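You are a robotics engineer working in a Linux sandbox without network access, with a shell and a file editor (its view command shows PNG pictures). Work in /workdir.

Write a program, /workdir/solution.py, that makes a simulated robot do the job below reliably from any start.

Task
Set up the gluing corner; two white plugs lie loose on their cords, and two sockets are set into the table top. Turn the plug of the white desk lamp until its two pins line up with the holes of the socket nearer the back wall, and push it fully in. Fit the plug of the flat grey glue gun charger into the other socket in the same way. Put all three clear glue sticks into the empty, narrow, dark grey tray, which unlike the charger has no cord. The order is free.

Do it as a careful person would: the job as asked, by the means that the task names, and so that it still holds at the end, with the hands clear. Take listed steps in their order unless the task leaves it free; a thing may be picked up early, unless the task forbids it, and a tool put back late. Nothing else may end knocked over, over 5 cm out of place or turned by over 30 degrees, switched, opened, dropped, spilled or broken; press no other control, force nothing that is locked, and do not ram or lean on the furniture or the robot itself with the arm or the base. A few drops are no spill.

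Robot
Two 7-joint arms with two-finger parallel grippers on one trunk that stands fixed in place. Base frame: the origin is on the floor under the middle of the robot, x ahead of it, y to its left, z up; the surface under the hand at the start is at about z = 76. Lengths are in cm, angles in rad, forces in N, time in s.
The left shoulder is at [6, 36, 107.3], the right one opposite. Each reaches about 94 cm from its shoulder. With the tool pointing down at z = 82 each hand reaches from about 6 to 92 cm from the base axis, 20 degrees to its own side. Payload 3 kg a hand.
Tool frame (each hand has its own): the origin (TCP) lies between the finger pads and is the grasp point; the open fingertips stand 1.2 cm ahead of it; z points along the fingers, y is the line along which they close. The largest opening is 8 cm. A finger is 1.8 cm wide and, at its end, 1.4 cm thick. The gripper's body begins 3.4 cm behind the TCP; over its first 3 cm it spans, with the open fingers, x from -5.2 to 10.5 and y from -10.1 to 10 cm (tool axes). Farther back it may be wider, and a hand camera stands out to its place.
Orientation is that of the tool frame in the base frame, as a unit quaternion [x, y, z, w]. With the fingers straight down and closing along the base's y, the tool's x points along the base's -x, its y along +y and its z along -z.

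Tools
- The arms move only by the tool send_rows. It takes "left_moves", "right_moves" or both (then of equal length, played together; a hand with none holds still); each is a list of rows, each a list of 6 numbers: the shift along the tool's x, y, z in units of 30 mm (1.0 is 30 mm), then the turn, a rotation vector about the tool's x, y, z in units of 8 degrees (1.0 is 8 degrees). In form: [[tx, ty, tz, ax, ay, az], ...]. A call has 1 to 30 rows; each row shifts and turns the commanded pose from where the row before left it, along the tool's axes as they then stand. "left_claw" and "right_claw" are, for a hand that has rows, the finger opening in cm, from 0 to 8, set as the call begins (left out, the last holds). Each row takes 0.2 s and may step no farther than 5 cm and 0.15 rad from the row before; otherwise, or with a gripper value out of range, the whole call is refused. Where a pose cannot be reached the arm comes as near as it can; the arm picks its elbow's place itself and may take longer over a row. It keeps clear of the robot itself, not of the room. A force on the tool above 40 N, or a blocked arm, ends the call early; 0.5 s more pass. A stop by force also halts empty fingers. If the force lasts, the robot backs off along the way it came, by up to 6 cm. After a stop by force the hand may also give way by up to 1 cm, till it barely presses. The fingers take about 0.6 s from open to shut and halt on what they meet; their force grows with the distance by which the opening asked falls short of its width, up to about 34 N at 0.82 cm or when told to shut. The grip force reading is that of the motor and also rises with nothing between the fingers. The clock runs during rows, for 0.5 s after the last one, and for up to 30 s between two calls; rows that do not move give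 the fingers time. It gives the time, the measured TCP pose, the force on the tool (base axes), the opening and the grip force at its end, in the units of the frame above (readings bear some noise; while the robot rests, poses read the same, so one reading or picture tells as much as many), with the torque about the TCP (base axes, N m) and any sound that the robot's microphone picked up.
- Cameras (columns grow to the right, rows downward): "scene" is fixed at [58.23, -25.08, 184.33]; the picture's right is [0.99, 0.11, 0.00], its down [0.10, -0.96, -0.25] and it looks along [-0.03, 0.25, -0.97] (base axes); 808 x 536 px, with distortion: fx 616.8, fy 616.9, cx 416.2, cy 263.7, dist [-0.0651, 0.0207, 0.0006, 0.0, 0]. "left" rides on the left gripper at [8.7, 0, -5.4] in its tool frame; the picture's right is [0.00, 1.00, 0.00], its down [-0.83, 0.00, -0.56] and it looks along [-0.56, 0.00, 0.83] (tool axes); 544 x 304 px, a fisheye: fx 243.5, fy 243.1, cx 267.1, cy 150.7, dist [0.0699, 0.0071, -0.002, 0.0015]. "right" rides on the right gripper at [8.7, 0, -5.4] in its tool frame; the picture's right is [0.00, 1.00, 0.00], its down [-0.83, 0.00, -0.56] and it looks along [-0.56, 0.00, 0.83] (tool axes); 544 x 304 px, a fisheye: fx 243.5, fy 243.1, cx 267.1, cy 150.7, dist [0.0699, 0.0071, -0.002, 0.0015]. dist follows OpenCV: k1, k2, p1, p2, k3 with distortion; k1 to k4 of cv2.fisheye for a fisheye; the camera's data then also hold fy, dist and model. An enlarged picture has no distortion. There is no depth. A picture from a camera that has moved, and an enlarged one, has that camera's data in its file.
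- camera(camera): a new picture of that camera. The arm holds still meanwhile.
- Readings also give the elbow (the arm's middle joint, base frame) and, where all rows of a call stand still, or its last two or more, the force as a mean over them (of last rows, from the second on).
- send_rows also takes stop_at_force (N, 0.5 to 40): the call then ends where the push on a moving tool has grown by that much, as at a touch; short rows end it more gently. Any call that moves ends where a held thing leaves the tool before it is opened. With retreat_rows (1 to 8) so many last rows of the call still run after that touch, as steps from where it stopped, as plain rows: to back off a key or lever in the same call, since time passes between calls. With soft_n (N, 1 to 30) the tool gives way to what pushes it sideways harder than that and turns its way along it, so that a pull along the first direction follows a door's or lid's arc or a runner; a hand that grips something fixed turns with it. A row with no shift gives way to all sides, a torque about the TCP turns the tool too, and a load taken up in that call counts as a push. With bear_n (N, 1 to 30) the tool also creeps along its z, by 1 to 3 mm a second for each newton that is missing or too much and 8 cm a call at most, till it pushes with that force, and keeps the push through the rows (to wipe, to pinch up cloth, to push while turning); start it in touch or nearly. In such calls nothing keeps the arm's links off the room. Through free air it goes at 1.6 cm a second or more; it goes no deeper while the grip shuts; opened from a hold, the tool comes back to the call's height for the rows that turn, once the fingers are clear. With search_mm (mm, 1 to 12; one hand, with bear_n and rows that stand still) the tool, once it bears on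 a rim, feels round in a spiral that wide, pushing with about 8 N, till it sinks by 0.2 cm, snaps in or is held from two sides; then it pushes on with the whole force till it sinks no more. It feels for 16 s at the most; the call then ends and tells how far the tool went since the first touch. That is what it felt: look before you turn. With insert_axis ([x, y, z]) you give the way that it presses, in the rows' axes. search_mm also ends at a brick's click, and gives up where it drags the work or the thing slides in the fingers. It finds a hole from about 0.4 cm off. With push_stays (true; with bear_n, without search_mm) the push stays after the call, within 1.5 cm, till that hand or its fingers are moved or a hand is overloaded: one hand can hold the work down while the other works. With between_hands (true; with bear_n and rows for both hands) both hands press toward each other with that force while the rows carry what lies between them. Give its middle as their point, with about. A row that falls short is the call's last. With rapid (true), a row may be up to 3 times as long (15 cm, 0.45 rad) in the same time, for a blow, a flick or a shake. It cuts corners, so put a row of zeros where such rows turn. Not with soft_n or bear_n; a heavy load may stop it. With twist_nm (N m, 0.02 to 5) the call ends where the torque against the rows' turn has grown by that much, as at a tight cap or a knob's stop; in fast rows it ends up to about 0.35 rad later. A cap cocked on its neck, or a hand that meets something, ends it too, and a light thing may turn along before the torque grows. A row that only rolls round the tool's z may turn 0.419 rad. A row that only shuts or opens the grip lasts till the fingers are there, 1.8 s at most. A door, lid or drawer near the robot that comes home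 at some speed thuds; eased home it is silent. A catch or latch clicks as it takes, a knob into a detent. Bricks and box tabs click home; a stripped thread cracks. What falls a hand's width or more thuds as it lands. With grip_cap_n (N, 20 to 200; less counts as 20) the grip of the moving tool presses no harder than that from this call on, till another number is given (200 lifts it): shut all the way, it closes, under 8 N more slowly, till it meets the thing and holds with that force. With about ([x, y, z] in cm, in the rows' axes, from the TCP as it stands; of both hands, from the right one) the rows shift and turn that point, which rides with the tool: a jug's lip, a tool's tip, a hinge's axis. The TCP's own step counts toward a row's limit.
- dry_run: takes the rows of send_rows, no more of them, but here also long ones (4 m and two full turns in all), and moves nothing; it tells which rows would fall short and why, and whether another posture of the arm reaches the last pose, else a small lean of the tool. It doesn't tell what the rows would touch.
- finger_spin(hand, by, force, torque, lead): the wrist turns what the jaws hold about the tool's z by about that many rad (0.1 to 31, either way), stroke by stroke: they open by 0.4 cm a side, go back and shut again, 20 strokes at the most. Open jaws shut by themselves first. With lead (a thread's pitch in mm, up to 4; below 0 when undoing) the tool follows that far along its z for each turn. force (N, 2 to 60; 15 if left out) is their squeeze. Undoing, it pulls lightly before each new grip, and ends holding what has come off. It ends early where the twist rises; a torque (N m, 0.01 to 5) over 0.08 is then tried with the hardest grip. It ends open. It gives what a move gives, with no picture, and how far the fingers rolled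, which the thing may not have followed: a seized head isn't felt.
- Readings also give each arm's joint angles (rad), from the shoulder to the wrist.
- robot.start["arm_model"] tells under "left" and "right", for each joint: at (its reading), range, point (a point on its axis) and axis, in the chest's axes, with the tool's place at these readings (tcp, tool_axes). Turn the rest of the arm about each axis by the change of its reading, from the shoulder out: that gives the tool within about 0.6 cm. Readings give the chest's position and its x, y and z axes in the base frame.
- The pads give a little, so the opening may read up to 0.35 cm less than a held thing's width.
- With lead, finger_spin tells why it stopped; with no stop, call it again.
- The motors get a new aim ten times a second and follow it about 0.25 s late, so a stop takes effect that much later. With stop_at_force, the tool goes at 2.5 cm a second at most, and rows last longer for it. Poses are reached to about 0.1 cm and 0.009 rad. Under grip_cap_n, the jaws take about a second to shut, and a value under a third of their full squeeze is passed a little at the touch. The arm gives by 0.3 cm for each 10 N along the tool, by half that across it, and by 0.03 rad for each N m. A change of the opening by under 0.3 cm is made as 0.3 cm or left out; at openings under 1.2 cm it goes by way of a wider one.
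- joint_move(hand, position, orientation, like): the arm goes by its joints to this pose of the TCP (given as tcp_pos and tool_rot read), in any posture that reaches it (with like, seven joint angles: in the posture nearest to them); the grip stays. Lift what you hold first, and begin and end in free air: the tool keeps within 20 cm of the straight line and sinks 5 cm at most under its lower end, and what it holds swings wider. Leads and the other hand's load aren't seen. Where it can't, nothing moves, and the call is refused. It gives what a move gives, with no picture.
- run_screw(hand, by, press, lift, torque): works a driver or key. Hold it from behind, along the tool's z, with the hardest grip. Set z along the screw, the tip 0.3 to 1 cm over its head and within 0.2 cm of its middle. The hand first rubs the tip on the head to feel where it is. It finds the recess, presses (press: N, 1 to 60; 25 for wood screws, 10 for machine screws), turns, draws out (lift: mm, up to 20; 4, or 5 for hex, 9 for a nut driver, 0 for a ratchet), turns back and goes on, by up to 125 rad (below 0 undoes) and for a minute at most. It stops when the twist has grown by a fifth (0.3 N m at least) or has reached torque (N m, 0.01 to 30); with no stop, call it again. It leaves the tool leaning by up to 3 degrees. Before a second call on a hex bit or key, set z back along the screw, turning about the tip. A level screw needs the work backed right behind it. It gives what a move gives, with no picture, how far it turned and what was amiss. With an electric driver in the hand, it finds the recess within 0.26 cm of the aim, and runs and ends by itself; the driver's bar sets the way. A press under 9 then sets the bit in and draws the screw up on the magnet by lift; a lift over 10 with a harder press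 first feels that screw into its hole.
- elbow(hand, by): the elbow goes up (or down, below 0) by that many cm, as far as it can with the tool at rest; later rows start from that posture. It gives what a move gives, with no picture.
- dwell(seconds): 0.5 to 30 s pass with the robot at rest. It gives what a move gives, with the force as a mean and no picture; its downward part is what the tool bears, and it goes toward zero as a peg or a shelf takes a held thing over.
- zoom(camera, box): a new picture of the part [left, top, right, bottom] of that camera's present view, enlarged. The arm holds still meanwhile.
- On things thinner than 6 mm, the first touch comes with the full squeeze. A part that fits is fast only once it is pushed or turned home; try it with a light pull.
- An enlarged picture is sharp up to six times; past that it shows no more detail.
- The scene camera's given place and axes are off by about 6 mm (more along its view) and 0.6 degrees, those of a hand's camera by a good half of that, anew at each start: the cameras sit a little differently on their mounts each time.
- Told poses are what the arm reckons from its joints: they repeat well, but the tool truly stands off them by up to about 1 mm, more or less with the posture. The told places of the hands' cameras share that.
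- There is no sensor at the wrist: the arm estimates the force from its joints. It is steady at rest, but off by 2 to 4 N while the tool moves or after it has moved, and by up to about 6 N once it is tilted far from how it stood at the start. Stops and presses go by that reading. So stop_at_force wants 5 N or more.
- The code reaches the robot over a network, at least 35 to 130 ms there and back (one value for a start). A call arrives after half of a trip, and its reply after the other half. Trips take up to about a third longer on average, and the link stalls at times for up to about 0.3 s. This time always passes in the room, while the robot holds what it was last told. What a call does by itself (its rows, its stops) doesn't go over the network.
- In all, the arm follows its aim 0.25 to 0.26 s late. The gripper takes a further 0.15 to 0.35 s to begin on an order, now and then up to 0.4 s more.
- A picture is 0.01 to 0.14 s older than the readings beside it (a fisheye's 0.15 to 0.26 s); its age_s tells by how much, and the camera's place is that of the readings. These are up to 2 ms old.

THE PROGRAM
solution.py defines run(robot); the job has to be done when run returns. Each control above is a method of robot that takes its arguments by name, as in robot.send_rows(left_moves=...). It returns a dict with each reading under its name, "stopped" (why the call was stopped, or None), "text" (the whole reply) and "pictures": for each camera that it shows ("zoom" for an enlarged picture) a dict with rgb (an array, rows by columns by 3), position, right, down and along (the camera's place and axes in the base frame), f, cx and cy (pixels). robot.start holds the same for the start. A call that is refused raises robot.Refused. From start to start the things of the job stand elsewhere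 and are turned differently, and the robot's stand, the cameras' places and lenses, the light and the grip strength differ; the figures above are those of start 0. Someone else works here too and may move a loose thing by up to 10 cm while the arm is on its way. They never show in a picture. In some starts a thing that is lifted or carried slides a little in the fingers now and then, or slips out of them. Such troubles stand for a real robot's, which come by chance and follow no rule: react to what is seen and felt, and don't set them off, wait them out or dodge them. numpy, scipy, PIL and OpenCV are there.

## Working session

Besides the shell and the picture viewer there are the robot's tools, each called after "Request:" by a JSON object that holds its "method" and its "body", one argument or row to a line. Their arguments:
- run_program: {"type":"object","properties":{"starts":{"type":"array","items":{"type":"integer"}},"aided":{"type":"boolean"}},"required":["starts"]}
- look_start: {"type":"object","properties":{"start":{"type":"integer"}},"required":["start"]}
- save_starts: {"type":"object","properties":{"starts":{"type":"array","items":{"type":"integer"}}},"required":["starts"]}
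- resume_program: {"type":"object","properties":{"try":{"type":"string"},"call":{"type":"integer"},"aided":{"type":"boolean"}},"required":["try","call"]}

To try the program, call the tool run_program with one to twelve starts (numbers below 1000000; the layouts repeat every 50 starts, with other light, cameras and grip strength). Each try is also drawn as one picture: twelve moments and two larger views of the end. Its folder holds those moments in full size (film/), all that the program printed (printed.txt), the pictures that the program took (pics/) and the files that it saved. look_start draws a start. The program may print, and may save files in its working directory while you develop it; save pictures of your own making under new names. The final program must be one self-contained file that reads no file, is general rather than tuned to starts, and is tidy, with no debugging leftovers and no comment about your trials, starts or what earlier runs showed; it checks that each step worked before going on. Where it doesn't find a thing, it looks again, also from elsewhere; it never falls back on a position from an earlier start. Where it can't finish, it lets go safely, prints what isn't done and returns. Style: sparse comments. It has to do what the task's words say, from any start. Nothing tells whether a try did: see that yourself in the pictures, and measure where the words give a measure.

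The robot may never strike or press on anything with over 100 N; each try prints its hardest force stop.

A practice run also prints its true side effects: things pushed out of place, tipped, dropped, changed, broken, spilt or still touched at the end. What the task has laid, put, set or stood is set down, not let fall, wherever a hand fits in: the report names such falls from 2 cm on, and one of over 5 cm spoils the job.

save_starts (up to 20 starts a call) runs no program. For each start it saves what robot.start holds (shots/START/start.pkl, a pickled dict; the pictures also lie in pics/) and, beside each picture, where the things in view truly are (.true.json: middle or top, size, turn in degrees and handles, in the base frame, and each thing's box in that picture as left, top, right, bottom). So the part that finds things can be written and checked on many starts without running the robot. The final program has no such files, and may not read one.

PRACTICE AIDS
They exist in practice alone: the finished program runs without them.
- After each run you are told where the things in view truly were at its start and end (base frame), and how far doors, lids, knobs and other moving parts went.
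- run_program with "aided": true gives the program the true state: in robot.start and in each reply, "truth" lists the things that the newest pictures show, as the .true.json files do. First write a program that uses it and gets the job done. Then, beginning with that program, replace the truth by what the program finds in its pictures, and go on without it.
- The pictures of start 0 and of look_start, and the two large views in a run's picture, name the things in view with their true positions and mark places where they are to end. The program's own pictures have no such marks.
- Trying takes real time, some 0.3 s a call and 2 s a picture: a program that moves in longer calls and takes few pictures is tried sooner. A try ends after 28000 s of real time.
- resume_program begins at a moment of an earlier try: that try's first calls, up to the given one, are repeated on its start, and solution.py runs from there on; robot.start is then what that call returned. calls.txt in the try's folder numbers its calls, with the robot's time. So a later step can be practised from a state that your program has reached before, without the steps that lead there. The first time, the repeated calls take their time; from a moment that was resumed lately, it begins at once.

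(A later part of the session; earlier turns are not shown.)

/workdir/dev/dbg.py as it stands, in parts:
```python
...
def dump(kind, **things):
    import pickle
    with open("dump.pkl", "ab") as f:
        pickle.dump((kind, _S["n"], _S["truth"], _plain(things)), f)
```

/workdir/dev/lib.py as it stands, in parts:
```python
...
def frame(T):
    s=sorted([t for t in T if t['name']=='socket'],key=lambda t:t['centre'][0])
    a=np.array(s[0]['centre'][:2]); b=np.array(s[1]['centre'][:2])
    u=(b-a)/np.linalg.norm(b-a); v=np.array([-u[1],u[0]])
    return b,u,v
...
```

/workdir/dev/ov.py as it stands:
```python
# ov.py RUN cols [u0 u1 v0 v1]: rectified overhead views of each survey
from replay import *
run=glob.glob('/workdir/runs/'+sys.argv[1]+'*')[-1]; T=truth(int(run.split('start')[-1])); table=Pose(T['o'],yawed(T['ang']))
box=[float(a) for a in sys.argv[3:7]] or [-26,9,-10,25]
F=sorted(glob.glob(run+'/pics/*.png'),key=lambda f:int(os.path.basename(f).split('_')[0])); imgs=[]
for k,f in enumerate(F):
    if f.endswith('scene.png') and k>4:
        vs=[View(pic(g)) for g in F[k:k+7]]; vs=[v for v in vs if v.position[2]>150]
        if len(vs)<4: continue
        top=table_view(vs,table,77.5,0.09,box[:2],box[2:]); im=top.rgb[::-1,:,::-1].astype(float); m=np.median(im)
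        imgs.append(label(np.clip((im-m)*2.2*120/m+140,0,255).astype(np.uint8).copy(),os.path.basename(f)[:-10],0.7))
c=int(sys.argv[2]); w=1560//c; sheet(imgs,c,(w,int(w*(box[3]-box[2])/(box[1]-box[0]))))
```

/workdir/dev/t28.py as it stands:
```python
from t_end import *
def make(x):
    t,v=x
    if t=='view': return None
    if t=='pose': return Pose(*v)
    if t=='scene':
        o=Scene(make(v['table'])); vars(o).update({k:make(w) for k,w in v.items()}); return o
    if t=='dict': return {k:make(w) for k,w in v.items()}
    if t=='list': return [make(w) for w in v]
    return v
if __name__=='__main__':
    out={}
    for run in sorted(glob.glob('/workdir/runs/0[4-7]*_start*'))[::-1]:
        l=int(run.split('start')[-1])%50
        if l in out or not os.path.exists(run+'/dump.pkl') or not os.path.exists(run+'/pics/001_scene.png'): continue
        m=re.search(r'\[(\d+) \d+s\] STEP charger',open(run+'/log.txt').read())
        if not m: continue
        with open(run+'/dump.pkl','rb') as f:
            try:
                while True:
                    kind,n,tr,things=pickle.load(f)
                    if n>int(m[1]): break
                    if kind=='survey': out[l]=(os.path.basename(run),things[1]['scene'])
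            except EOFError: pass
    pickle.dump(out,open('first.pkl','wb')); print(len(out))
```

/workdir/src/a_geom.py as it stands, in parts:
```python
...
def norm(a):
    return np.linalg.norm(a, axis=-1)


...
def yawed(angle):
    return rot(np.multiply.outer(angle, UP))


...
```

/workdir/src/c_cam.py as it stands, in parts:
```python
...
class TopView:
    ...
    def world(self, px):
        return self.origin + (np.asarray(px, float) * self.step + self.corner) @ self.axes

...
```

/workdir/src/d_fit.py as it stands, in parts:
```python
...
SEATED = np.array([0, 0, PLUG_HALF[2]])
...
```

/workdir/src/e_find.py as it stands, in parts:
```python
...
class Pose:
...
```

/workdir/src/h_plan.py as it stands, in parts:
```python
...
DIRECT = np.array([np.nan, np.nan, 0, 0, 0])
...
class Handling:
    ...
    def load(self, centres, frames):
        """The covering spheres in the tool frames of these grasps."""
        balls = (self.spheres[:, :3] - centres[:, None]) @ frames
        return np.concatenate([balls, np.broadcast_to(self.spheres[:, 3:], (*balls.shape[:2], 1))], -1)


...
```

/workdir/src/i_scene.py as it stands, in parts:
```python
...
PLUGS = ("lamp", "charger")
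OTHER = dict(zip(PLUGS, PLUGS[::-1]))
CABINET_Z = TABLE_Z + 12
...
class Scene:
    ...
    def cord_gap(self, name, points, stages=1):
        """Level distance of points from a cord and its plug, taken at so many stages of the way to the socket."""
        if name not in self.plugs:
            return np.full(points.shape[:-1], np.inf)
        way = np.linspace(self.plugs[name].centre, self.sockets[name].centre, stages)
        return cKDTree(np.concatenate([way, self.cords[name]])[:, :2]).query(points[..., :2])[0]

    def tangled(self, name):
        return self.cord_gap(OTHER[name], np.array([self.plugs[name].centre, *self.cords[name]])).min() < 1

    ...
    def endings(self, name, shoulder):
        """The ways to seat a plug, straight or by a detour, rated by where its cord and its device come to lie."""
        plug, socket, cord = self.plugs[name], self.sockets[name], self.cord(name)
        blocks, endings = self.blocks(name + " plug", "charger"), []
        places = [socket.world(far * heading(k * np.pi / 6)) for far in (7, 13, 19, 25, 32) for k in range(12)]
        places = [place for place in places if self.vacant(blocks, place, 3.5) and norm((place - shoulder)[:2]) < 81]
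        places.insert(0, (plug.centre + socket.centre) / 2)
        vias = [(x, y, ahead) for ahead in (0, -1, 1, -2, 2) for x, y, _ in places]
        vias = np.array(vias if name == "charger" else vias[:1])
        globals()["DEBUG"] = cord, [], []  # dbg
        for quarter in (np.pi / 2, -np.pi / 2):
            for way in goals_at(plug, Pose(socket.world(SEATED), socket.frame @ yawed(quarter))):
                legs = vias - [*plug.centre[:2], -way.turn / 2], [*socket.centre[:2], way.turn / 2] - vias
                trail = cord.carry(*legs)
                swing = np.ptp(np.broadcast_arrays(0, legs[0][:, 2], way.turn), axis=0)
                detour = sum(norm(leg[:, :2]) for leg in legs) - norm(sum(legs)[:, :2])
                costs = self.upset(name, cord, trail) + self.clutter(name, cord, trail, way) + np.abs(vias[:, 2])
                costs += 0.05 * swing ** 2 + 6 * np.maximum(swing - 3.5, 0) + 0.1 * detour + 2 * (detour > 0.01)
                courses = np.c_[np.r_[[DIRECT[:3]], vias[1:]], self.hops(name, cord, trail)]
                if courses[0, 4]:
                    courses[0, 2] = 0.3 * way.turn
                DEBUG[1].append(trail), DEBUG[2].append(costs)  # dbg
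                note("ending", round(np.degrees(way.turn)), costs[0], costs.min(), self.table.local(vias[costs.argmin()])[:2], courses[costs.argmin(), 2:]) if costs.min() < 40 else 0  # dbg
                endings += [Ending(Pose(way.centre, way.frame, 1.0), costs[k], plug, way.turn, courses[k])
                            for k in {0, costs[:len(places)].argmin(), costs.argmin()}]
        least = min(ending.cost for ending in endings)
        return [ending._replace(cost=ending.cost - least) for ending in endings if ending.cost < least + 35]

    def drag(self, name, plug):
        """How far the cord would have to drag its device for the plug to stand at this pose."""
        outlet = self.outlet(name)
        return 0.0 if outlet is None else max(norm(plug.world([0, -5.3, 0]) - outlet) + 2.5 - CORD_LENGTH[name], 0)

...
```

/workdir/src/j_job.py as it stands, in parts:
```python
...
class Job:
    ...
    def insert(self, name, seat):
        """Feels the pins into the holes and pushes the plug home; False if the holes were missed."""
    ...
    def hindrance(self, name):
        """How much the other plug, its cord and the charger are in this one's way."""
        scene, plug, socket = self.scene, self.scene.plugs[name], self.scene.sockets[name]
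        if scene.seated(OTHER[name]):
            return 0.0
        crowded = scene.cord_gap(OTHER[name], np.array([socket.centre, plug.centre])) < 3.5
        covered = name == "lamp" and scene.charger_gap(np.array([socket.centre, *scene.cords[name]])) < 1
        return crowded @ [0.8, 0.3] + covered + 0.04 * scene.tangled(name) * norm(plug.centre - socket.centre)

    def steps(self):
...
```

View /workdir/dev/b.png

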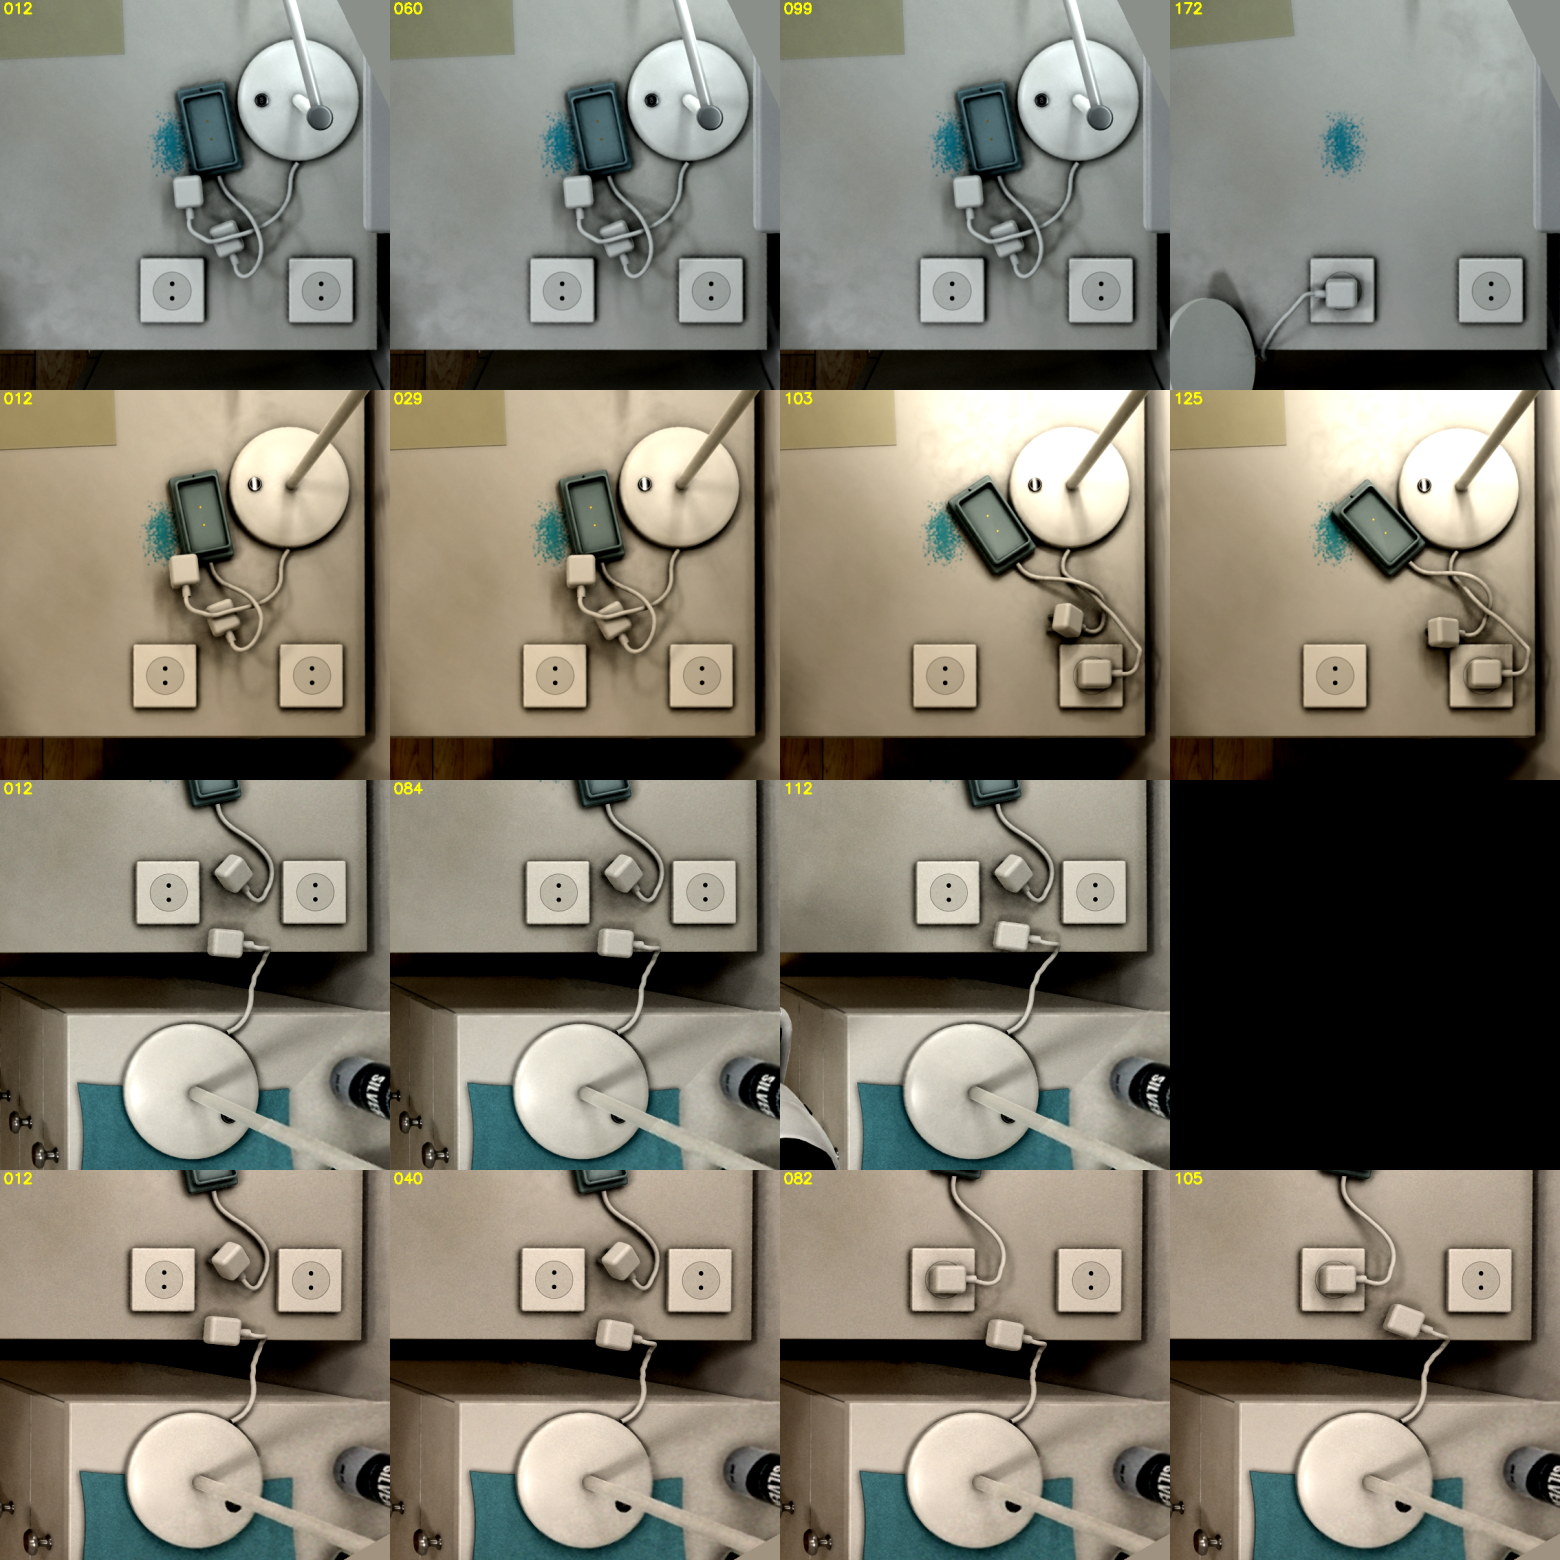

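```bash
cd /workdir && for r in 047_start543 055_start643 075_start693 055_start648 075_start698; do echo == $r; grep -E "STEP [lc]|SETB|via|lamps| end |pressed|Not done" runs/$r/log.txt | sed -E 's/lamps \(\(\(([^)]*\) [^)]*)\).*\(\(([^)]*\) [^)]*)\)\)/lamps \1 | \2/; s/\.00//g' | cut -c1-100 | tail -7; done; grep -n -E "^(CORD_LENGTH|OUTLET|CABINET_Z|PLUG_HALF)" src/*.py; sed -n '/def outlet/,/def blocks/p' src/i_scene.py; sed -n 8,25p src/i_scene.py; grep -n -E "^class|    def " src/b_*.py | head -30; grep -n "dump(\"survey" src/*.py
cat > dev/t30.py <<'E'
from t28 import *
out={}
for run in sorted(glob.glob('/workdir/runs/0[4-8]*_start*')):
    l=int(run.split('start')[-1])%50
    if not os.path.exists(run+'/dump.pkl') or not os.path.exists(run+'/pics/001_scene.png'): continue
    with open(run+'/dump.pkl','rb') as f:
        try:
            while True:
                kind,n,tr,things=pickle.load(f)
                if kind=='survey': out.setdefault(l,[]).append((os.path.basename(run),things[1]['scene'])); break
        except EOFError: pass
pickle.dump(out,open('opening.pkl','wb'))
for l in sorted(out):
    for run,s in out[l]:
        S=make(s); J=Job.__new__(Job); J.scene=S
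        if len(S.plugs)<2: continue
        g=[float(S.cord_gap(OTHER[n],S.plugs[n].centre[None])[0]) for n in PLUGS]
        d=[S.drag('lamp',Pose(S.sockets['lamp'].world(SEATED),S.table.frame@yawed(q*np.pi/2))) for q in (1,-1)]
        if min(g)<2.6 or max(d)>0: print(l,run,'gap',np.round(g,1),'rank',np.round([J.hindrance(n)+.1+.1*k for k,n in enumerate(PLUGS)],2),'score',np.round([S.plugs[n].score for n in PLUGS],2),'drag',np.round(d,1))
E
cd dev; time python3 t30.py
```

```text
== 047_start543
[95 152s] STEP charger
[113 200s] lamps -3.80 23.20 -0.90) 177 0.85 | -28.20 -18.40 11.10) -118 0.36
[114 200s] STEP charger
[122 231s] seat tilt 5.16 via [nan nan nan]
[140 258s] end 0.64 [4.92 2.53 -4.09] False
[155 283s] pressed [-0.25 0.02 0.06] True
[166 292s] lamps -6.60 14.80 -0.90) 159 0.86 | -41.80 -30.60 11.10) -132 0.39
== 055_start643
[127 240s] STEP charger
[143 290s] lamps -3.20 24.80 -0.90) -177 0.88 | -28.40 -15.20 11.10) 150 0.37
[145 290s] STEP charger
[155 330s] seat tilt 5.16 via [nan nan] [0 0]
[171 350s] end 0.64 [0.04 1.68 1.12] False
[183 370s] pressed [-0.21 -0.02 0.04] True
[192 378s] lamps -6.60 15.20 -0.90) 165 0.88 | -28.60 -15.20 11.10) 148 0.36
== 075_start693
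[133 271s] SETBACK the thing cannot be carried there in this grasp
[141 278s] lamps -5.60 16.80 -0.90) 166 0.83 | -28.20 -15.20 11.10) 13 0.30
[142 278s] STEP charger
[150 310s] seat tilt 0 via [nan nan] [0 0 0]
[167 333s] end 1.67 [2.08 1.07 4.32] True
[180 355s] pressed [-0.19 -0.03 0.08] True
[191 361s] lamps -5.60 16.80 -0.90) 166 0.84 | -28 -22 11.10) 2 0.31
== 055_start648
[139 238s] STEP lamp
[157 285s] lamps -0 -0.20 -0.90) -70 0.34 | -21.40 -23.60 11.10) -37 0.86
[159 285s] STEP lamp
[167 321s] pivot tilt 28.65 via [nan nan] [0 0]
[175 337s] seat tilt 0 via [nan nan] [0 0]
[195 364s] end 1.90 [18.04 3.20 -5.88] True
[205 373s] lamps -31.60 -0.60 -0.90) -167 0.36 | -19.60 -20.20 11.10) -34 0.84
== 075_start698
[75 119s] STEP lamp
[94 164s] lamps -32.20 -0.80 -0.90) 101 0.34 | -21.80 -23.60 11.10) -34 0.87
[95 164s] STEP lamp
[103 197s] pivot tilt 28.65 via [nan nan] [0 0 0]
[111 213s] seat tilt 0 via [nan nan] [0 0 0]
[130 240s] end 1.92 [12.25 3.84 -3.49] True
[141 250s] lamps -32.20 -0.80 -0.90) 105 0.41 | -20.20 -20.20 11.10) -30 0.87
src/d_fit.py:91:PLUG_HALF = np.array([1.8, 2.0, 1.2])
src/f_cord.py:3:CORD_LENGTH = {"lamp": 21.5, "charger": 19.5}
src/f_cord.py:6:OUTLET = {"lamp": np.array([0.5, 8.0, 0.6]), "charger": np.array([5.9, 0, -0.4])}
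src/i_scene.py:5:CABINET_Z = TABLE_Z + 12
    def outlet(self, name):
        return self.devices[name].world(OUTLET[name]) if name in self.devices else None

    def charger_gap(self, points):
        return flat_gap(self.devices["charger"], CHARGER_HALF, points).min() if "charger" in self.devices else np.inf

    def cord_gap(self, name, points, stages=1):
        """Level distance of points from a cord and its plug, taken at so many stages of the way to the socket."""
        if name not in self.plugs:
            return np.full(points.shape[:-1], np.inf)
        way = np.linspace(self.plugs[name].centre, self.sockets[name].centre, stages)
        return cKDTree(np.concatenate([way, self.cords[name]])[:, :2]).query(points[..., :2])[0]

    def tangled(self, name):
        return self.cord_gap(OTHER[name], np.array([self.plugs[name].centre, *self.cords[name]])).min() < 1

    def blocks(self, *without):
class Survey(list):
    """Pictures from one camera, to which a closer one is added where they show a place badly."""

    def __init__(self, camera, views):
        super().__init__(views)
        self.camera = camera

    def showing(self, point, radius, detail=0.1):
        def margin(view):
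            px = view.project(point)
            return min(np.minimum(px, view.size - px).min() * view.pixel(point), radius)
        view = max(self, key=lambda view: margin(view) - 20 * view.pixel(point))
        if margin(view) < min(radius, margin(self[0]) - 1) or view.pixel(point) > detail:
            if margin(self[0]) > 0 and self.camera:
                view = self.camera.zoom(point, radius)
                self.append(view)
        return view

3:class Chain:
6:    def __init__(self, model, chest):
17:    def forward(self, q):
29:    def track(self, q, p, R, rounds=3):
50:    def elbow_raised(self, q):
58:    def overturn(self, wrist):
62:    def spare_reach(self, p, R):
69:    def links(self, q):
src/j_job.py:179:        dump("survey", views=list(views), scene=self.scene)  # dbg
0 055_start600 gap [14.2 26.1] rank [0.1 0.2] score [0.89 0.94] drag [0.4 0. ]
1 052_start601 gap [26.6 37.3] rank [0.1 0.2] score [0.95 1.03] drag [0.4 0. ]
1 071_start651 gap [26.4 36.9] rank [0.1 0.2] score [0.98 0.99] drag [0.2 0. ]
1 073_start651 gap [26.7 37.1] rank [0.1 0.2] score [0.99 0.98] drag [0.2 0. ]
1 075_start651 gap [26.5 37. ] rank [0.1 0.2] score [0.99 0.98] drag [0.2 0. ]
1 077_start701 gap [26.5 37.8] rank [0.1 0.2] score [0.95 1.07] drag [0.4 0. ]
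1 078_start701 gap [26.8 37.6] rank [0.1 0.2] score [0.95 1.07] drag [0.4 0. ]
2 052_start602 gap [ 8.5 15.1] rank [0.1 0.2] score [0.77 0.93] drag [0.1 0. ]
2 058_start602 gap [ 8.4 15.2] rank [0.1 0.2] score [0.77 0.94] drag [0. 0.]
2 071_start652 gap [ 8.4 15.4] rank [0.9 0.2] score [0.76 0.99] drag [0.6 0. ]
2 075_start652 gap [ 8.7 15.5] rank [0.9 0.2] score [0.76 0.99] drag [0.6 0. ]
3 052_start603 gap [ 6.9 15.2] rank [0.1 0.2] score [1.06 1.03] drag [0. 0.]
3 077_start703 gap [ 6.9 15.3] rank [0.1 0.2] score [0.99 0.96] drag [0.4 0. ]
3 078_start703 gap [ 6.9 15.3] rank [0.1 0.2] score [0.99 0.96] drag [0.3 0. ]
4 052_start604 gap [11.8  9.4] rank [0.1 0.2] score [1.03 1.  ] drag [0.3 0. ]
5 045_start405 gap [11.8 19.8] rank [1.1 0.2] score [1.04 0.98] drag [0.9 0. ]
5 051_start505 gap [11.8 19.9] rank [1.1 0.2] score [1.02 0.99] drag [0.3 0. ]
5 060_start605 gap [11.8 21.4] rank [1.1 0.2] score [1.02 1.01] drag [0.4 0. ]
5 063_start605 gap [11.8 20.5] rank [1.1 0.2] score [1.03 1.01] drag [0.5 0. ]
5 066_start605 gap [11.7 20.5] rank [1.1 0.2] score [1.02 1.01] drag [0.5 0. ]
5 075_start655 gap [11.9 19.9] rank [1.1 0.2] score [1.06 0.93] drag [0.3 0. ]
5 077_start705 gap [12.  20.3] rank [1.1 0.2] score [1.04 0.94] drag [0.8 0. ]
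5 079_start655 gap [11.9 19.9] rank [1.1 0.2] score [1.06 0.93] drag [0.3 0. ]
6 041_start356 gap [ 4.  16.4] rank [1.1 0.2] score [0.79 0.99] drag [0.1 0. ]
6 045_start406 gap [ 4.  16.9] rank [1.1 0.2] score [0.76 0.99] drag [0.1 0. ]
6 055_start606 gap [ 4.2 16.9] rank [1.1 0.2] score [0.86 1.04] drag [0.4 0. ]
7 052_start607 gap [10.9 16.8] rank [1.1 0.2] score [1.02 1.  ] drag [0.4 0. ]
8 052_start608 gap [15.6 20.4] rank [1.1 0.2] score [0.94 0.83] drag [0.5 0. ]
9 041_start359 gap [43.5 47.1] rank [0.1 0.2] score [1.   0.61] drag [0.3 0. ]
9 045_start409 gap [50.4 49.9] rank [0.1 0.2] score [1.03 0.98] drag [0.2 0. ]
9 055_start609 gap [49.9 50. ] rank [0.1 0.2] score [1.03 1.02] drag [0.3 0. ]
9 058_start609 gap [49.9 49.9] rank [0.1 0.2] score [1.03 1.04] drag [0.3 0. ]
9 061_start609 gap [49.8 49.9] rank [0.1 0.2] score [1.02 1.03] drag [0.3 0. ]
9 075_start659 gap [50.4 50. ] rank [0.1 0.2] score [0.99 0.95] drag [0.5 0. ]
9 079_start659 gap [50.4 50. ] rank [0.1 0.2] score [1.03 0.96] drag [0.4 0. ]
10 052_start610 gap [23.8 34.1] rank [0.1 0.2] score [1.   1.05] drag [0.7 0. ]
10 077_start710 gap [23.7 33.7] rank [0.1 0.2] score [1.04 1.12] drag [0.4 0. ]
10 078_start710 gap [23.6 33.7] rank [0.1 0.2] score [1.05 1.12] drag [0.3 0. ]
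10 079_start710 gap [23.7 33.7] rank [0.1 0.2] score [1.05 1.11] drag [0.3 0. ]
11 052_start611 gap [10.8 13.4] rank [0.1 0.2] score [0.99 1.  ] drag [0.3 0. ]
11 071_start661 gap [10.7 13.3] rank [0.1 0.2] score [0.92 0.94] drag [0.1 0. ]
11 075_start661 gap [10.7 13.3] rank [0.1 0.2] score [0.92 0.94] drag [0.2 0. ]
12 052_start612 gap [31.4 32.4] rank [0.1 0.2] score [0.87 1.07] drag [0.2 0. ]
12 071_start662 gap [31.7 32.7] rank [0.1 0.2] score [0.94 1.08] drag [0.5 0. ]
13 053_start613 gap [17.7 32.1] rank [0.1 0.2] score [0.97 1.08] drag [0.5 0. ]
14 053_start614 gap [ 6.8 12. ] rank [0.1 0.2] score [0.93 1.01] drag [0. 0.]
15 053_start615 gap [6.1 3. ] rank [0.1 0.5] score [1.   1.03] drag [0.6 0. ]
16 053_start616 gap [12.8 17.8] rank [0.1 0.2] score [0.99 1.03] drag [0.1 0. ]
16 061_start616 gap [12.6 18.3] rank [0.1 0.2] score [1.04 1.03] drag [0.1 0. ]
16 063_start616 gap [12.6 18.3] rank [0.1 0.2] score [1.03 1.03] drag [0.1 0. ]
17 053_start617 gap [15.4 25.7] rank [0.1 0.2] score [1.01 0.98] drag [0.6 0. ]
18 041_start368 gap [6.2 3.6] rank [1.25 0.69] score [1.03 0.99] drag [0.3 0. ]
18 045_start468 gap [6.3 4.1] rank [1.24 0.69] score [0.93 0.99] drag [0.9 0. ]
18 046_start518 gap [6.2 6.3] rank [1.24 0.69] score [0.89 0.95] drag [0.9 0. ]
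18 060_start618 gap [6.3 7.4] rank [1.24 0.69] score [0.99 1.02] drag [1. 0.]
18 061_start618 gap [6.1 6. ] rank [1.24 0.69] score [1.   1.05] drag [1. 0.]
18 075_start668 gap [6.3 7.3] rank [1.25 0.69] score [0.93 1.  ] drag [0.9 0. ]
19 053_start619 gap [14.9 14.9] rank [0.1 0.2] score [0.94 0.93] drag [0.5 0. ]
19 071_start669 gap [14.8 14.8] rank [0.1 0.2] score [1.05 1.03] drag [0.3 0. ]
20 045_start420 gap [12.1  2.7] rank [1.95 1.  ] score [1.01 0.97] drag [0.2 0. ]
20 060_start620 gap [ 2.7 11.6] rank [1.74 0.5 ] score [0.99 1.06] drag [0.9 0. ]
20 063_start620 gap [ 2.6 11.6] rank [1.74 0.5 ] score [1.   1.06] drag [0.1 0. ]
20 066_start620 gap [ 2.7 11.6] rank [1.74 0.5 ] score [0.99 1.07] drag [0.1 0. ]
21 053_start621 gap [11.1 20.1] rank [0.1 0.2] score [1.02 0.94] drag [0.2 0. ]
22 053_start622 gap [19.1 30.3] rank [0.1 0.2] score [1.01 1.01] drag [1. 0.]
22 071_start672 gap [19.  30.5] rank [0.1 0.2] score [1. 1.] drag [0.8 0. ]
24 053_start624 gap [15.4 12.8] rank [0.1 0.2] score [1.01 1.01] drag [0.1 0. ]
25 053_start625 gap [20.9 15.1] rank [0.1 0.2] score [0.94 0.97] drag [0.4 0. ]
25 071_start675 gap [20.9 15.9] rank [0.1 0.2] score [1.02 0.94] drag [0.5 0. ]
26 053_start626 gap [10.7  9.6] rank [0.1 0.2] score [1.   0.83] drag [0.3 0. ]
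26 063_start626 gap [10.7  9.8] rank [0.1 0.2] score [1.   0.83] drag [0.3 0. ]
27 054_start627 gap [16.9 15.3] rank [0.1 0.2] score [1.01 1.1 ] drag [0.9 0. ]
28 054_start628 gap [35.2 35.2] rank [0.1 0.2] score [0.9  1.04] drag [0.2 0. ]
29 054_start629 gap [10.6  8.6] rank [0.1 0.2] score [0.99 0.9 ] drag [0.4 0. ]
30 054_start630 gap [21.1 27. ] rank [0.1 0.2] score [0.94 0.99] drag [0.5 0. ]
31 054_start631 gap [23.1 38.9] rank [0.1 0.2] score [0.93 1.06] drag [0.1 0. ]
32 041_start382 gap [11.   5.6] rank [0.1 0.2] score [0.99 1.03] drag [0.4 0. ]
32 045_start482 gap [10.3  5.5] rank [0.1 0.2] score [1.04 0.98] drag [0.6 0. ]
32 060_start632 gap [10.6  5.5] rank [0.1 0.2] score [1.03 1.01] drag [0.2 0. ]
32 075_start682 gap [10.5  5.6] rank [0.1 0.2] score [0.95 0.96] drag [0.4 0. ]
33 054_start633 gap [28.3 33. ] rank [0.1 0.2] score [0.88 1.04] drag [0.4 0. ]
34 054_start634 gap [10.  21.1] rank [0.1 0.2] score [0.97 0.99] drag [0.4 0. ]
35 054_start635 gap [40.9 42.4] rank [0.1 0.2] score [1.01 0.91] drag [0.4 0. ]
35 079_start685 gap [40.6 42. ] rank [0.1 0.2] score [1.01 0.98] drag [0.2 0. ]
36 054_start636 gap [13.6  8.3] rank [0.1 0.2] score [1.   0.93] drag [0.3 0. ]
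36 058_start636 gap [13.6  8.4] rank [0.1 0.2] score [0.99 0.92] drag [0.4 0. ]
37 054_start637 gap [17.8 13.6] rank [0.1 0.2] score [0.94 0.99] drag [0.1 0. ]
38 041_start388 gap [5.7 6.4] rank [1.35 0.79] score [1.08 0.99] drag [0.3 0. ]
38 045_start438 gap [5.8 6.5] rank [1.35 0.79] score [0.96 1.02] drag [0.2 0. ]
38 046_start538 gap [5.6 6.6] rank [1.35 0.79] score [0.96 0.91] drag [0.4 0. ]
38 047_start588 gap [5.7 6.5] rank [1.35 0.79] score [0.9 1. ] drag [0.3 0. ]
38 048_start588 gap [5.7 6.6] rank [1.36 0.79] score [0.9 1. ] drag [0.2 0. ]
38 051_start588 gap [5.7 6.6] rank [1.36 0.79] score [0.9 1. ] drag [0.2 0. ]
38 075_start688 gap [5.8 6.4] rank [1.36 0.8 ] score [1.03 0.95] drag [0.4 0. ]
39 054_start639 gap [15.5 13.8] rank [1.51 1.01] score [0.94 1.02] drag [1. 0.]
40 054_start640 gap [25.4 28. ] rank [0.1 0.2] score [1.   1.07] drag [0.4 0. ]
41 041_start391 gap [36.3 41.6] rank [0.1 0.2] score [1.05 0.91] drag [0.6 0. ]
41 044_start441 gap [35.7 41.1] rank [0.1 0.2] score [0.99 0.88] drag [0.5 0. ]
41 055_start641 gap [35.9 40.8] rank [0.1 0.2] score [0.96 0.9 ] drag [0.3 0. ]
42 055_start642 gap [13.5 12.3] rank [0.1 0.2] score [0.94 1.02] drag [0.1 0. ]
43 041_start393 gap [4.2 0.4] rank [0.97 0.92] score [0.98 0.78] drag [0.2 0. ]
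43 045_start493 gap [4.3 0.3] rank [0.98 0.92] score [0.98 0.76] drag [0.3 0. ]
43 047_start543 gap [7.8 0.1] rank [0.97 0.92] score [0.97 0.73] drag [0.3 0. ]
43 055_start643 gap [4.1 0.6] rank [0.97 0.92] score [0.95 0.72] drag [0.1 0. ]
43 075_start693 gap [4.1 1.1] rank [0.97 0.92] score [0.96 0.77] drag [0.1 0. ]
44 075_start694 gap [36.1 31.4] rank [0.1 0.2] score [0.97 1.03] drag [0.5 0. ]
45 055_start645 gap [16.8  9. ] rank [0.1 0.2] score [1.03 1.06] drag [0.9 0. ]
45 075_start695 gap [16.6  9.2] rank [0.1 0.2] score [0.96 1.05] drag [0.4 0. ]
46 055_start646 gap [25.7 29.5] rank [0.1 0.2] score [1.03 1.07] drag [0.5 0. ]
47 055_start647 gap [15.1 16.2] rank [0.1 0.2] score [1.03 1.08] drag [0.5 0. ]
48 055_start648 gap [7.4 9.2] rank [0.1 0.2] score [1.06 0.98] drag [10.6  4.1]
48 075_start698 gap [7.4 9.1] rank [0.1 0.2] score [0.99 0.88] drag [11.   4.3]
49 041_start399 gap [ 9.7 13.5] rank [0.1 0.2] score [1.02 1.05] drag [0.3 0. ]
49 055_start649 gap [ 9.1 12.9] rank [0.1 0.2] score [1.01 1.02] drag [0.2 0. ]
49 058_start649 gap [ 9.1 12.8] rank [0.1 0.2] score [1.02 1.02] drag [0.1 0. ]
real	0m0.551s
user	0m0.579s
sys	0m0.069s
```

```bash
cd /workdir && python3 - <<'E'
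import sys; sys.path.insert(0,'dev'); from ed import *
sub(I,'''    def charger_gap(self, points):''','''    def on_cabinet(self, name):
        return name in self.devices and self.devices[name].centre[2] > CABINET_Z - 2

    def charger_gap(self, points):''')
sub(I,'''                courses = np.c_[np.r_[[DIRECT''','''                costs += 3 * self.on_cabinet(name) * self.drag(name, way)
                courses = np.c_[np.r_[[DIRECT''')
sub(J,'''        """How much the other plug, its cord and the charger are in this one's way."""''','''        """How much speaks for the other plug going first: chiefly that it, its cord or the charger is in the way."""''')
sub(J,'''        crowded = scene.cord_gap(OTHER[name], np.array([socket.centre, plug.centre])) < 3.5
''','''        crowded = scene.cord_gap(OTHER[name], np.array([socket.centre, plug.centre, plug.centre])) < [3.5, 3.5, 1.8]
''')
sub(J,'''        return crowded @ [0.8, 0.3] + covered + 0.04 * scene.tangled(name) * norm(plug.centre - socket.centre)
''','''        towed = scene.tangled(name) * norm(plug.centre - socket.centre)
        return crowded @ [0.8, 0.3, 1.0] + covered + 0.04 * towed + 0.3 * scene.on_cabinet(name)
''')
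E
diff -r dev/src_bak_090 src | grep -c '^>' ; sed -n '/def look_at_stick/,/def let_go/p;/def tray_goals/,/def push_in_stick/p' src/j_job.py | grep -v '# dbg'; grep -n -B1 -A8 "^STICK = \|^def stick_grasps" src/h_*.py; cd dev; python3 ov.py 093_start743 5 -66 -36 2 32; python3 - <<'E'
import cv2,glob,numpy as np,os
a=cv2.imread('a.png')[:312]
F=[f for f in sorted(glob.glob('/workdir/runs/093_start743/pics/*.png')) if 78<=int(os.path.basename(f)[:3])<=98]+sorted(glob.glob('/workdir/runs/093_start743/pics/*.png'))[-2:]
print(F); F=F[-5:]
r=np.concatenate([cv2.resize(cv2.imread(f),(312,312)) for f in F]+[np.zeros((312,312,3),np.uint8)]*(5-len(F)),1)
cv2.imwrite('b.png',np.concatenate([a,r],0))
E
```

```text
8
    def look_at_stick(self, arm, stick):
        arm.camera.calibrate()
        views = Survey(None, [arm.camera.zoom(stick.centre, 10)])
        top = TopView(views, stick.centre, 0.0, (-11, 11), (-11, 11), 0.1)
        found = [other for other in self.scene.sticks_in(top, views, 3, [stick])
                 if segment_gap(other, stick) < 2 and norm(other.centre - stick.centre) < 3.5]
        if not found:
            self.scene.mirages.append(stick.centre)
            if self.scene.doubt(stick) > 1 and stick.score > 0.55:
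                return stick
            raise Setback("the glue stick is not where it was")
        along = found[0].local(stick.centre)[0]
        if 0.7 < abs(along) < 2:
            found[0].centre = found[0].world([along / 2, 0, 0])
        return found[0]

    # -- handling

    def take(self, thing, choose, look, without=()):
        """Goes over a thing, looks at it again and grasps it; returns the plan, if there is one."""
        for looks in range(3):
            plan = choose(thing)
            if plan is None:
                self.scene.bumps.clear()
                return None
            arm, tool = plan.arm, thing.carrying(plan.grasp)
            tool.frame = yawed(plan.skew) @ tool.frame
            shift, turn = difference(arm.pose, tool.raised(HOVER))
            if looks and shift < 3 and turn < 0.5:
                break
            for other in self.rig.arms:
                if other is not arm and other.pose.centre[2] < TABLE_Z + 27:
                    self.park(other)
            self.travel(arm, tool.raised(HOVER), max(plan.handling.opening, 5.8), without)
            if looks < 2:
                thing = look(arm, thing)
        arm.go(tool.centre + 3 * UP, tool.frame, plan.handling.opening, pace=0.5)
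        reached = arm.go(tool.centre, tool.frame, pace=0.4, stop_at_force=12)
        if not reached and arm.pose.centre[2] > tool.centre[2] + 0.5:
            self.scene.bumps += [arm.pose.world([0, side * (arm.gap / 2 + 0.7), 1.2]) for side in (-1, 1)]
            raise Setback("the fingers came down on something")
        self.scene.bumps.clear()
        arm.grip(0)
        self.load = Load(plan, arm.pose.inverse().carrying(tool.carrying(plan.grasp.inverse())),
                         self.scene.blocks(*without))
        return plan

    def let_go(self):
    def tray_goals(self, stick):
        tray = self.scene.tray
        place = tray.world([0, (-0.7, 0.7, 0)[self.stowed % 3], -0.3 + 0.75 * (self.stowed > 0)])
        return [goal for turn in (0, np.pi) for goal in goals_at(stick, Pose(place, tray.frame @ yawed(turn)))]

    def staging_goals(self, blocks, stick):
        """Bare places toward the tray, for a stick that cannot be brought into it in one grasp."""
        scene, goals = self.scene, []
        for far, way, turn in itertools.product((7, 13, 22), np.arange(8) * np.pi / 4, (-0.6, 0, 0.6)):
            pose = Pose(stick.centre + far * heading(way), yawed(turn) @ stick.frame)
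            line = pose.world(np.outer([-5, 0, 5], [1, 0, 0]))
            if scene.bare(line).all() and all(scene.vacant(blocks, point, 5.0) for point in line):
                goals.append(Goal(pose, 0.3 * norm(pose.centre - scene.tray.centre), turn))
        return goals

    def plan_stick(self, stick):
        scene, arms, goals = self.scene, self.rig.arms, self.tray_goals(stick)
        blocks, tray = scene.blocks("tray"), [Block(scene.tray, -TRAY_HALF, TRAY_HALF)]
        for staging in (False, True):
            goals = self.staging_goals(blocks + tray, stick) if staging else goals
            for handling, skews in ((STICK, [0]), (STICK_NARROW, [0]), (STICK_ASKEW, [-20, 20, -40, 40])):
                plan = goals and plan_move(arms, blocks, handling, stick, goals, np.radians(skews), container=tray)
                if plan:
                    return plan
        plan = plan_move(arms, blocks, STICK_NARROW, stick, self.tray_goals(stick))
        scene.mirages += [stick.centre] * (plan is None)
        return plan

    def over_tray(self):
        """Brings the stick over the tray and looks at both; returns the tool's pose for laying it in."""
        scene, load, arm = self.scene, self.load, self.load.arm
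        goal, path = load.route(self.tray_goals(load.pose))
        planned, place = load.tool_at(goal), scene.tray.inverse().carrying(goal)
        aside = np.copysign(1.2, -place.centre[1]) * scene.tray.frame[:, 1]
        ahead, looks = unit(planned.frame[:, 0] * [1, 1, 0]), []
        room = load.carry(path, 3.5, aside - 4 * ahead)
        for shift in (-0.7 * aside - 2.3 * room * ahead, 0):
            looks.append((arm.camera.zoom(load.pose.centre, 9), load.pose))
            arm.go(planned.centre + 3.5 * UP + shift, planned.frame, pace=0.5)
        view = arm.camera.zoom(scene.tray.centre, 11)
        view.size[1] = min(view.size[1], view.project(arm.pose.world(PALM_EDGE))[1])
        tray = fit_tray(view, scene.tray, (4, 2))
        if tray.score < 0.5 or norm(tray.centre - scene.tray.centre) > 1.5:
            scene.tray = None
            raise Setback("the tray is not where it was")
        scene.tray = tray
        overhang = stick_overhang([*looks, (view, load.pose)], tray, np.sign(load.held.frame[0, 0]))
        if arm.gap < 0.25:
            raise Slip("the glue stick slipped out")
        if overhang is None and self.failures["sticks"] < 2:
            raise Setback("the glue stick's end is not seen")
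        load.held.centre = load.held.world([overhang or 0, 0, 0])
        return load.tool_at(tray.carrying(place))

    def stow(self, stick):
        plan = self.take(stick, self.plan_stick, self.look_at_stick, ("tray",))
        if not plan:
            raise Setback("no grasp was found")
        arm = plan.arm
        if not 0.25 < arm.gap < 1.0:
            raise Setback("the glue stick is not in the fingers")
        if flat_gap(self.scene.tray, TRAY_HALF, plan.goal.centre) > 0:
            return self.set_down([plan.goal])
        self.load.held.centre[1] = 0
        target = self.over_tray()
        self.settle(arm, target.raised(2.5))
        arm.go(target.centre, target.frame, pace=0.3, stop_at_force=10)
        self.let_go()
        self.stowed += 1

    def stow_sticks(self):
        sticks = sorted(self.scene.sticks, key=lambda stick: -stick.score * 0.8 ** visits(self.tried, stick))
        for stick in sticks[:max(STICK_COUNT - self.stowed, 1)]:
            self.tried.append(stick.centre)
            self.stow(stick)
            self.failures["sticks"] = 0

    def push_in_stick(self):
173-CORD = Handling(pinches([-30, 0, 30], FAR_LEANS, [0], 0.0, lambda *_: 0.0), 3.6, 3.0, [(0, 0, 0, 0.3)], (78.5, 80.0))
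174:STICK = Handling(pinches([0], (-15, 0, 15, 30, 42), (-3.5, -2, 0, 2, 3.5), 0.06,
175-                         lambda pitch, offset: tip_depth(pitch) - 0.22),
176-                 2.6, 1.2, [(x, 0, 0, 0.4) for x in (-4.7, -2.3, 2.3, 4.7)], (81.3, 85.0, 92.0))
177-STICK_NARROW, STICK_ASKEW = (Handling(STICK.grasps, opening, STICK.release, STICK.spheres, STICK.lifts)
178-                             for opening in (1.5, 5.0))
179-SWEEP = Handling(pinches([0], (0, 15, 30), [0], 0.0, lambda pitch, _: tip_depth(pitch) + 0.2),
180-                 0.0, 0.0, CORD.spheres, [TABLE_Z])
181-LEANS, MOST_LEAN = np.radians(np.arange(-24, 49, 3.0)), np.radians(53)
182-
['/workdir/runs/093_start743/pics/079_zoom.png', '/workdir/runs/093_start743/pics/081_zoom.png', '/workdir/runs/093_start743/pics/089_zoom.png', '/workdir/runs/093_start743/pics/277_zoom.png', '/workdir/runs/093_start743/pics/279_zoom.png']
```

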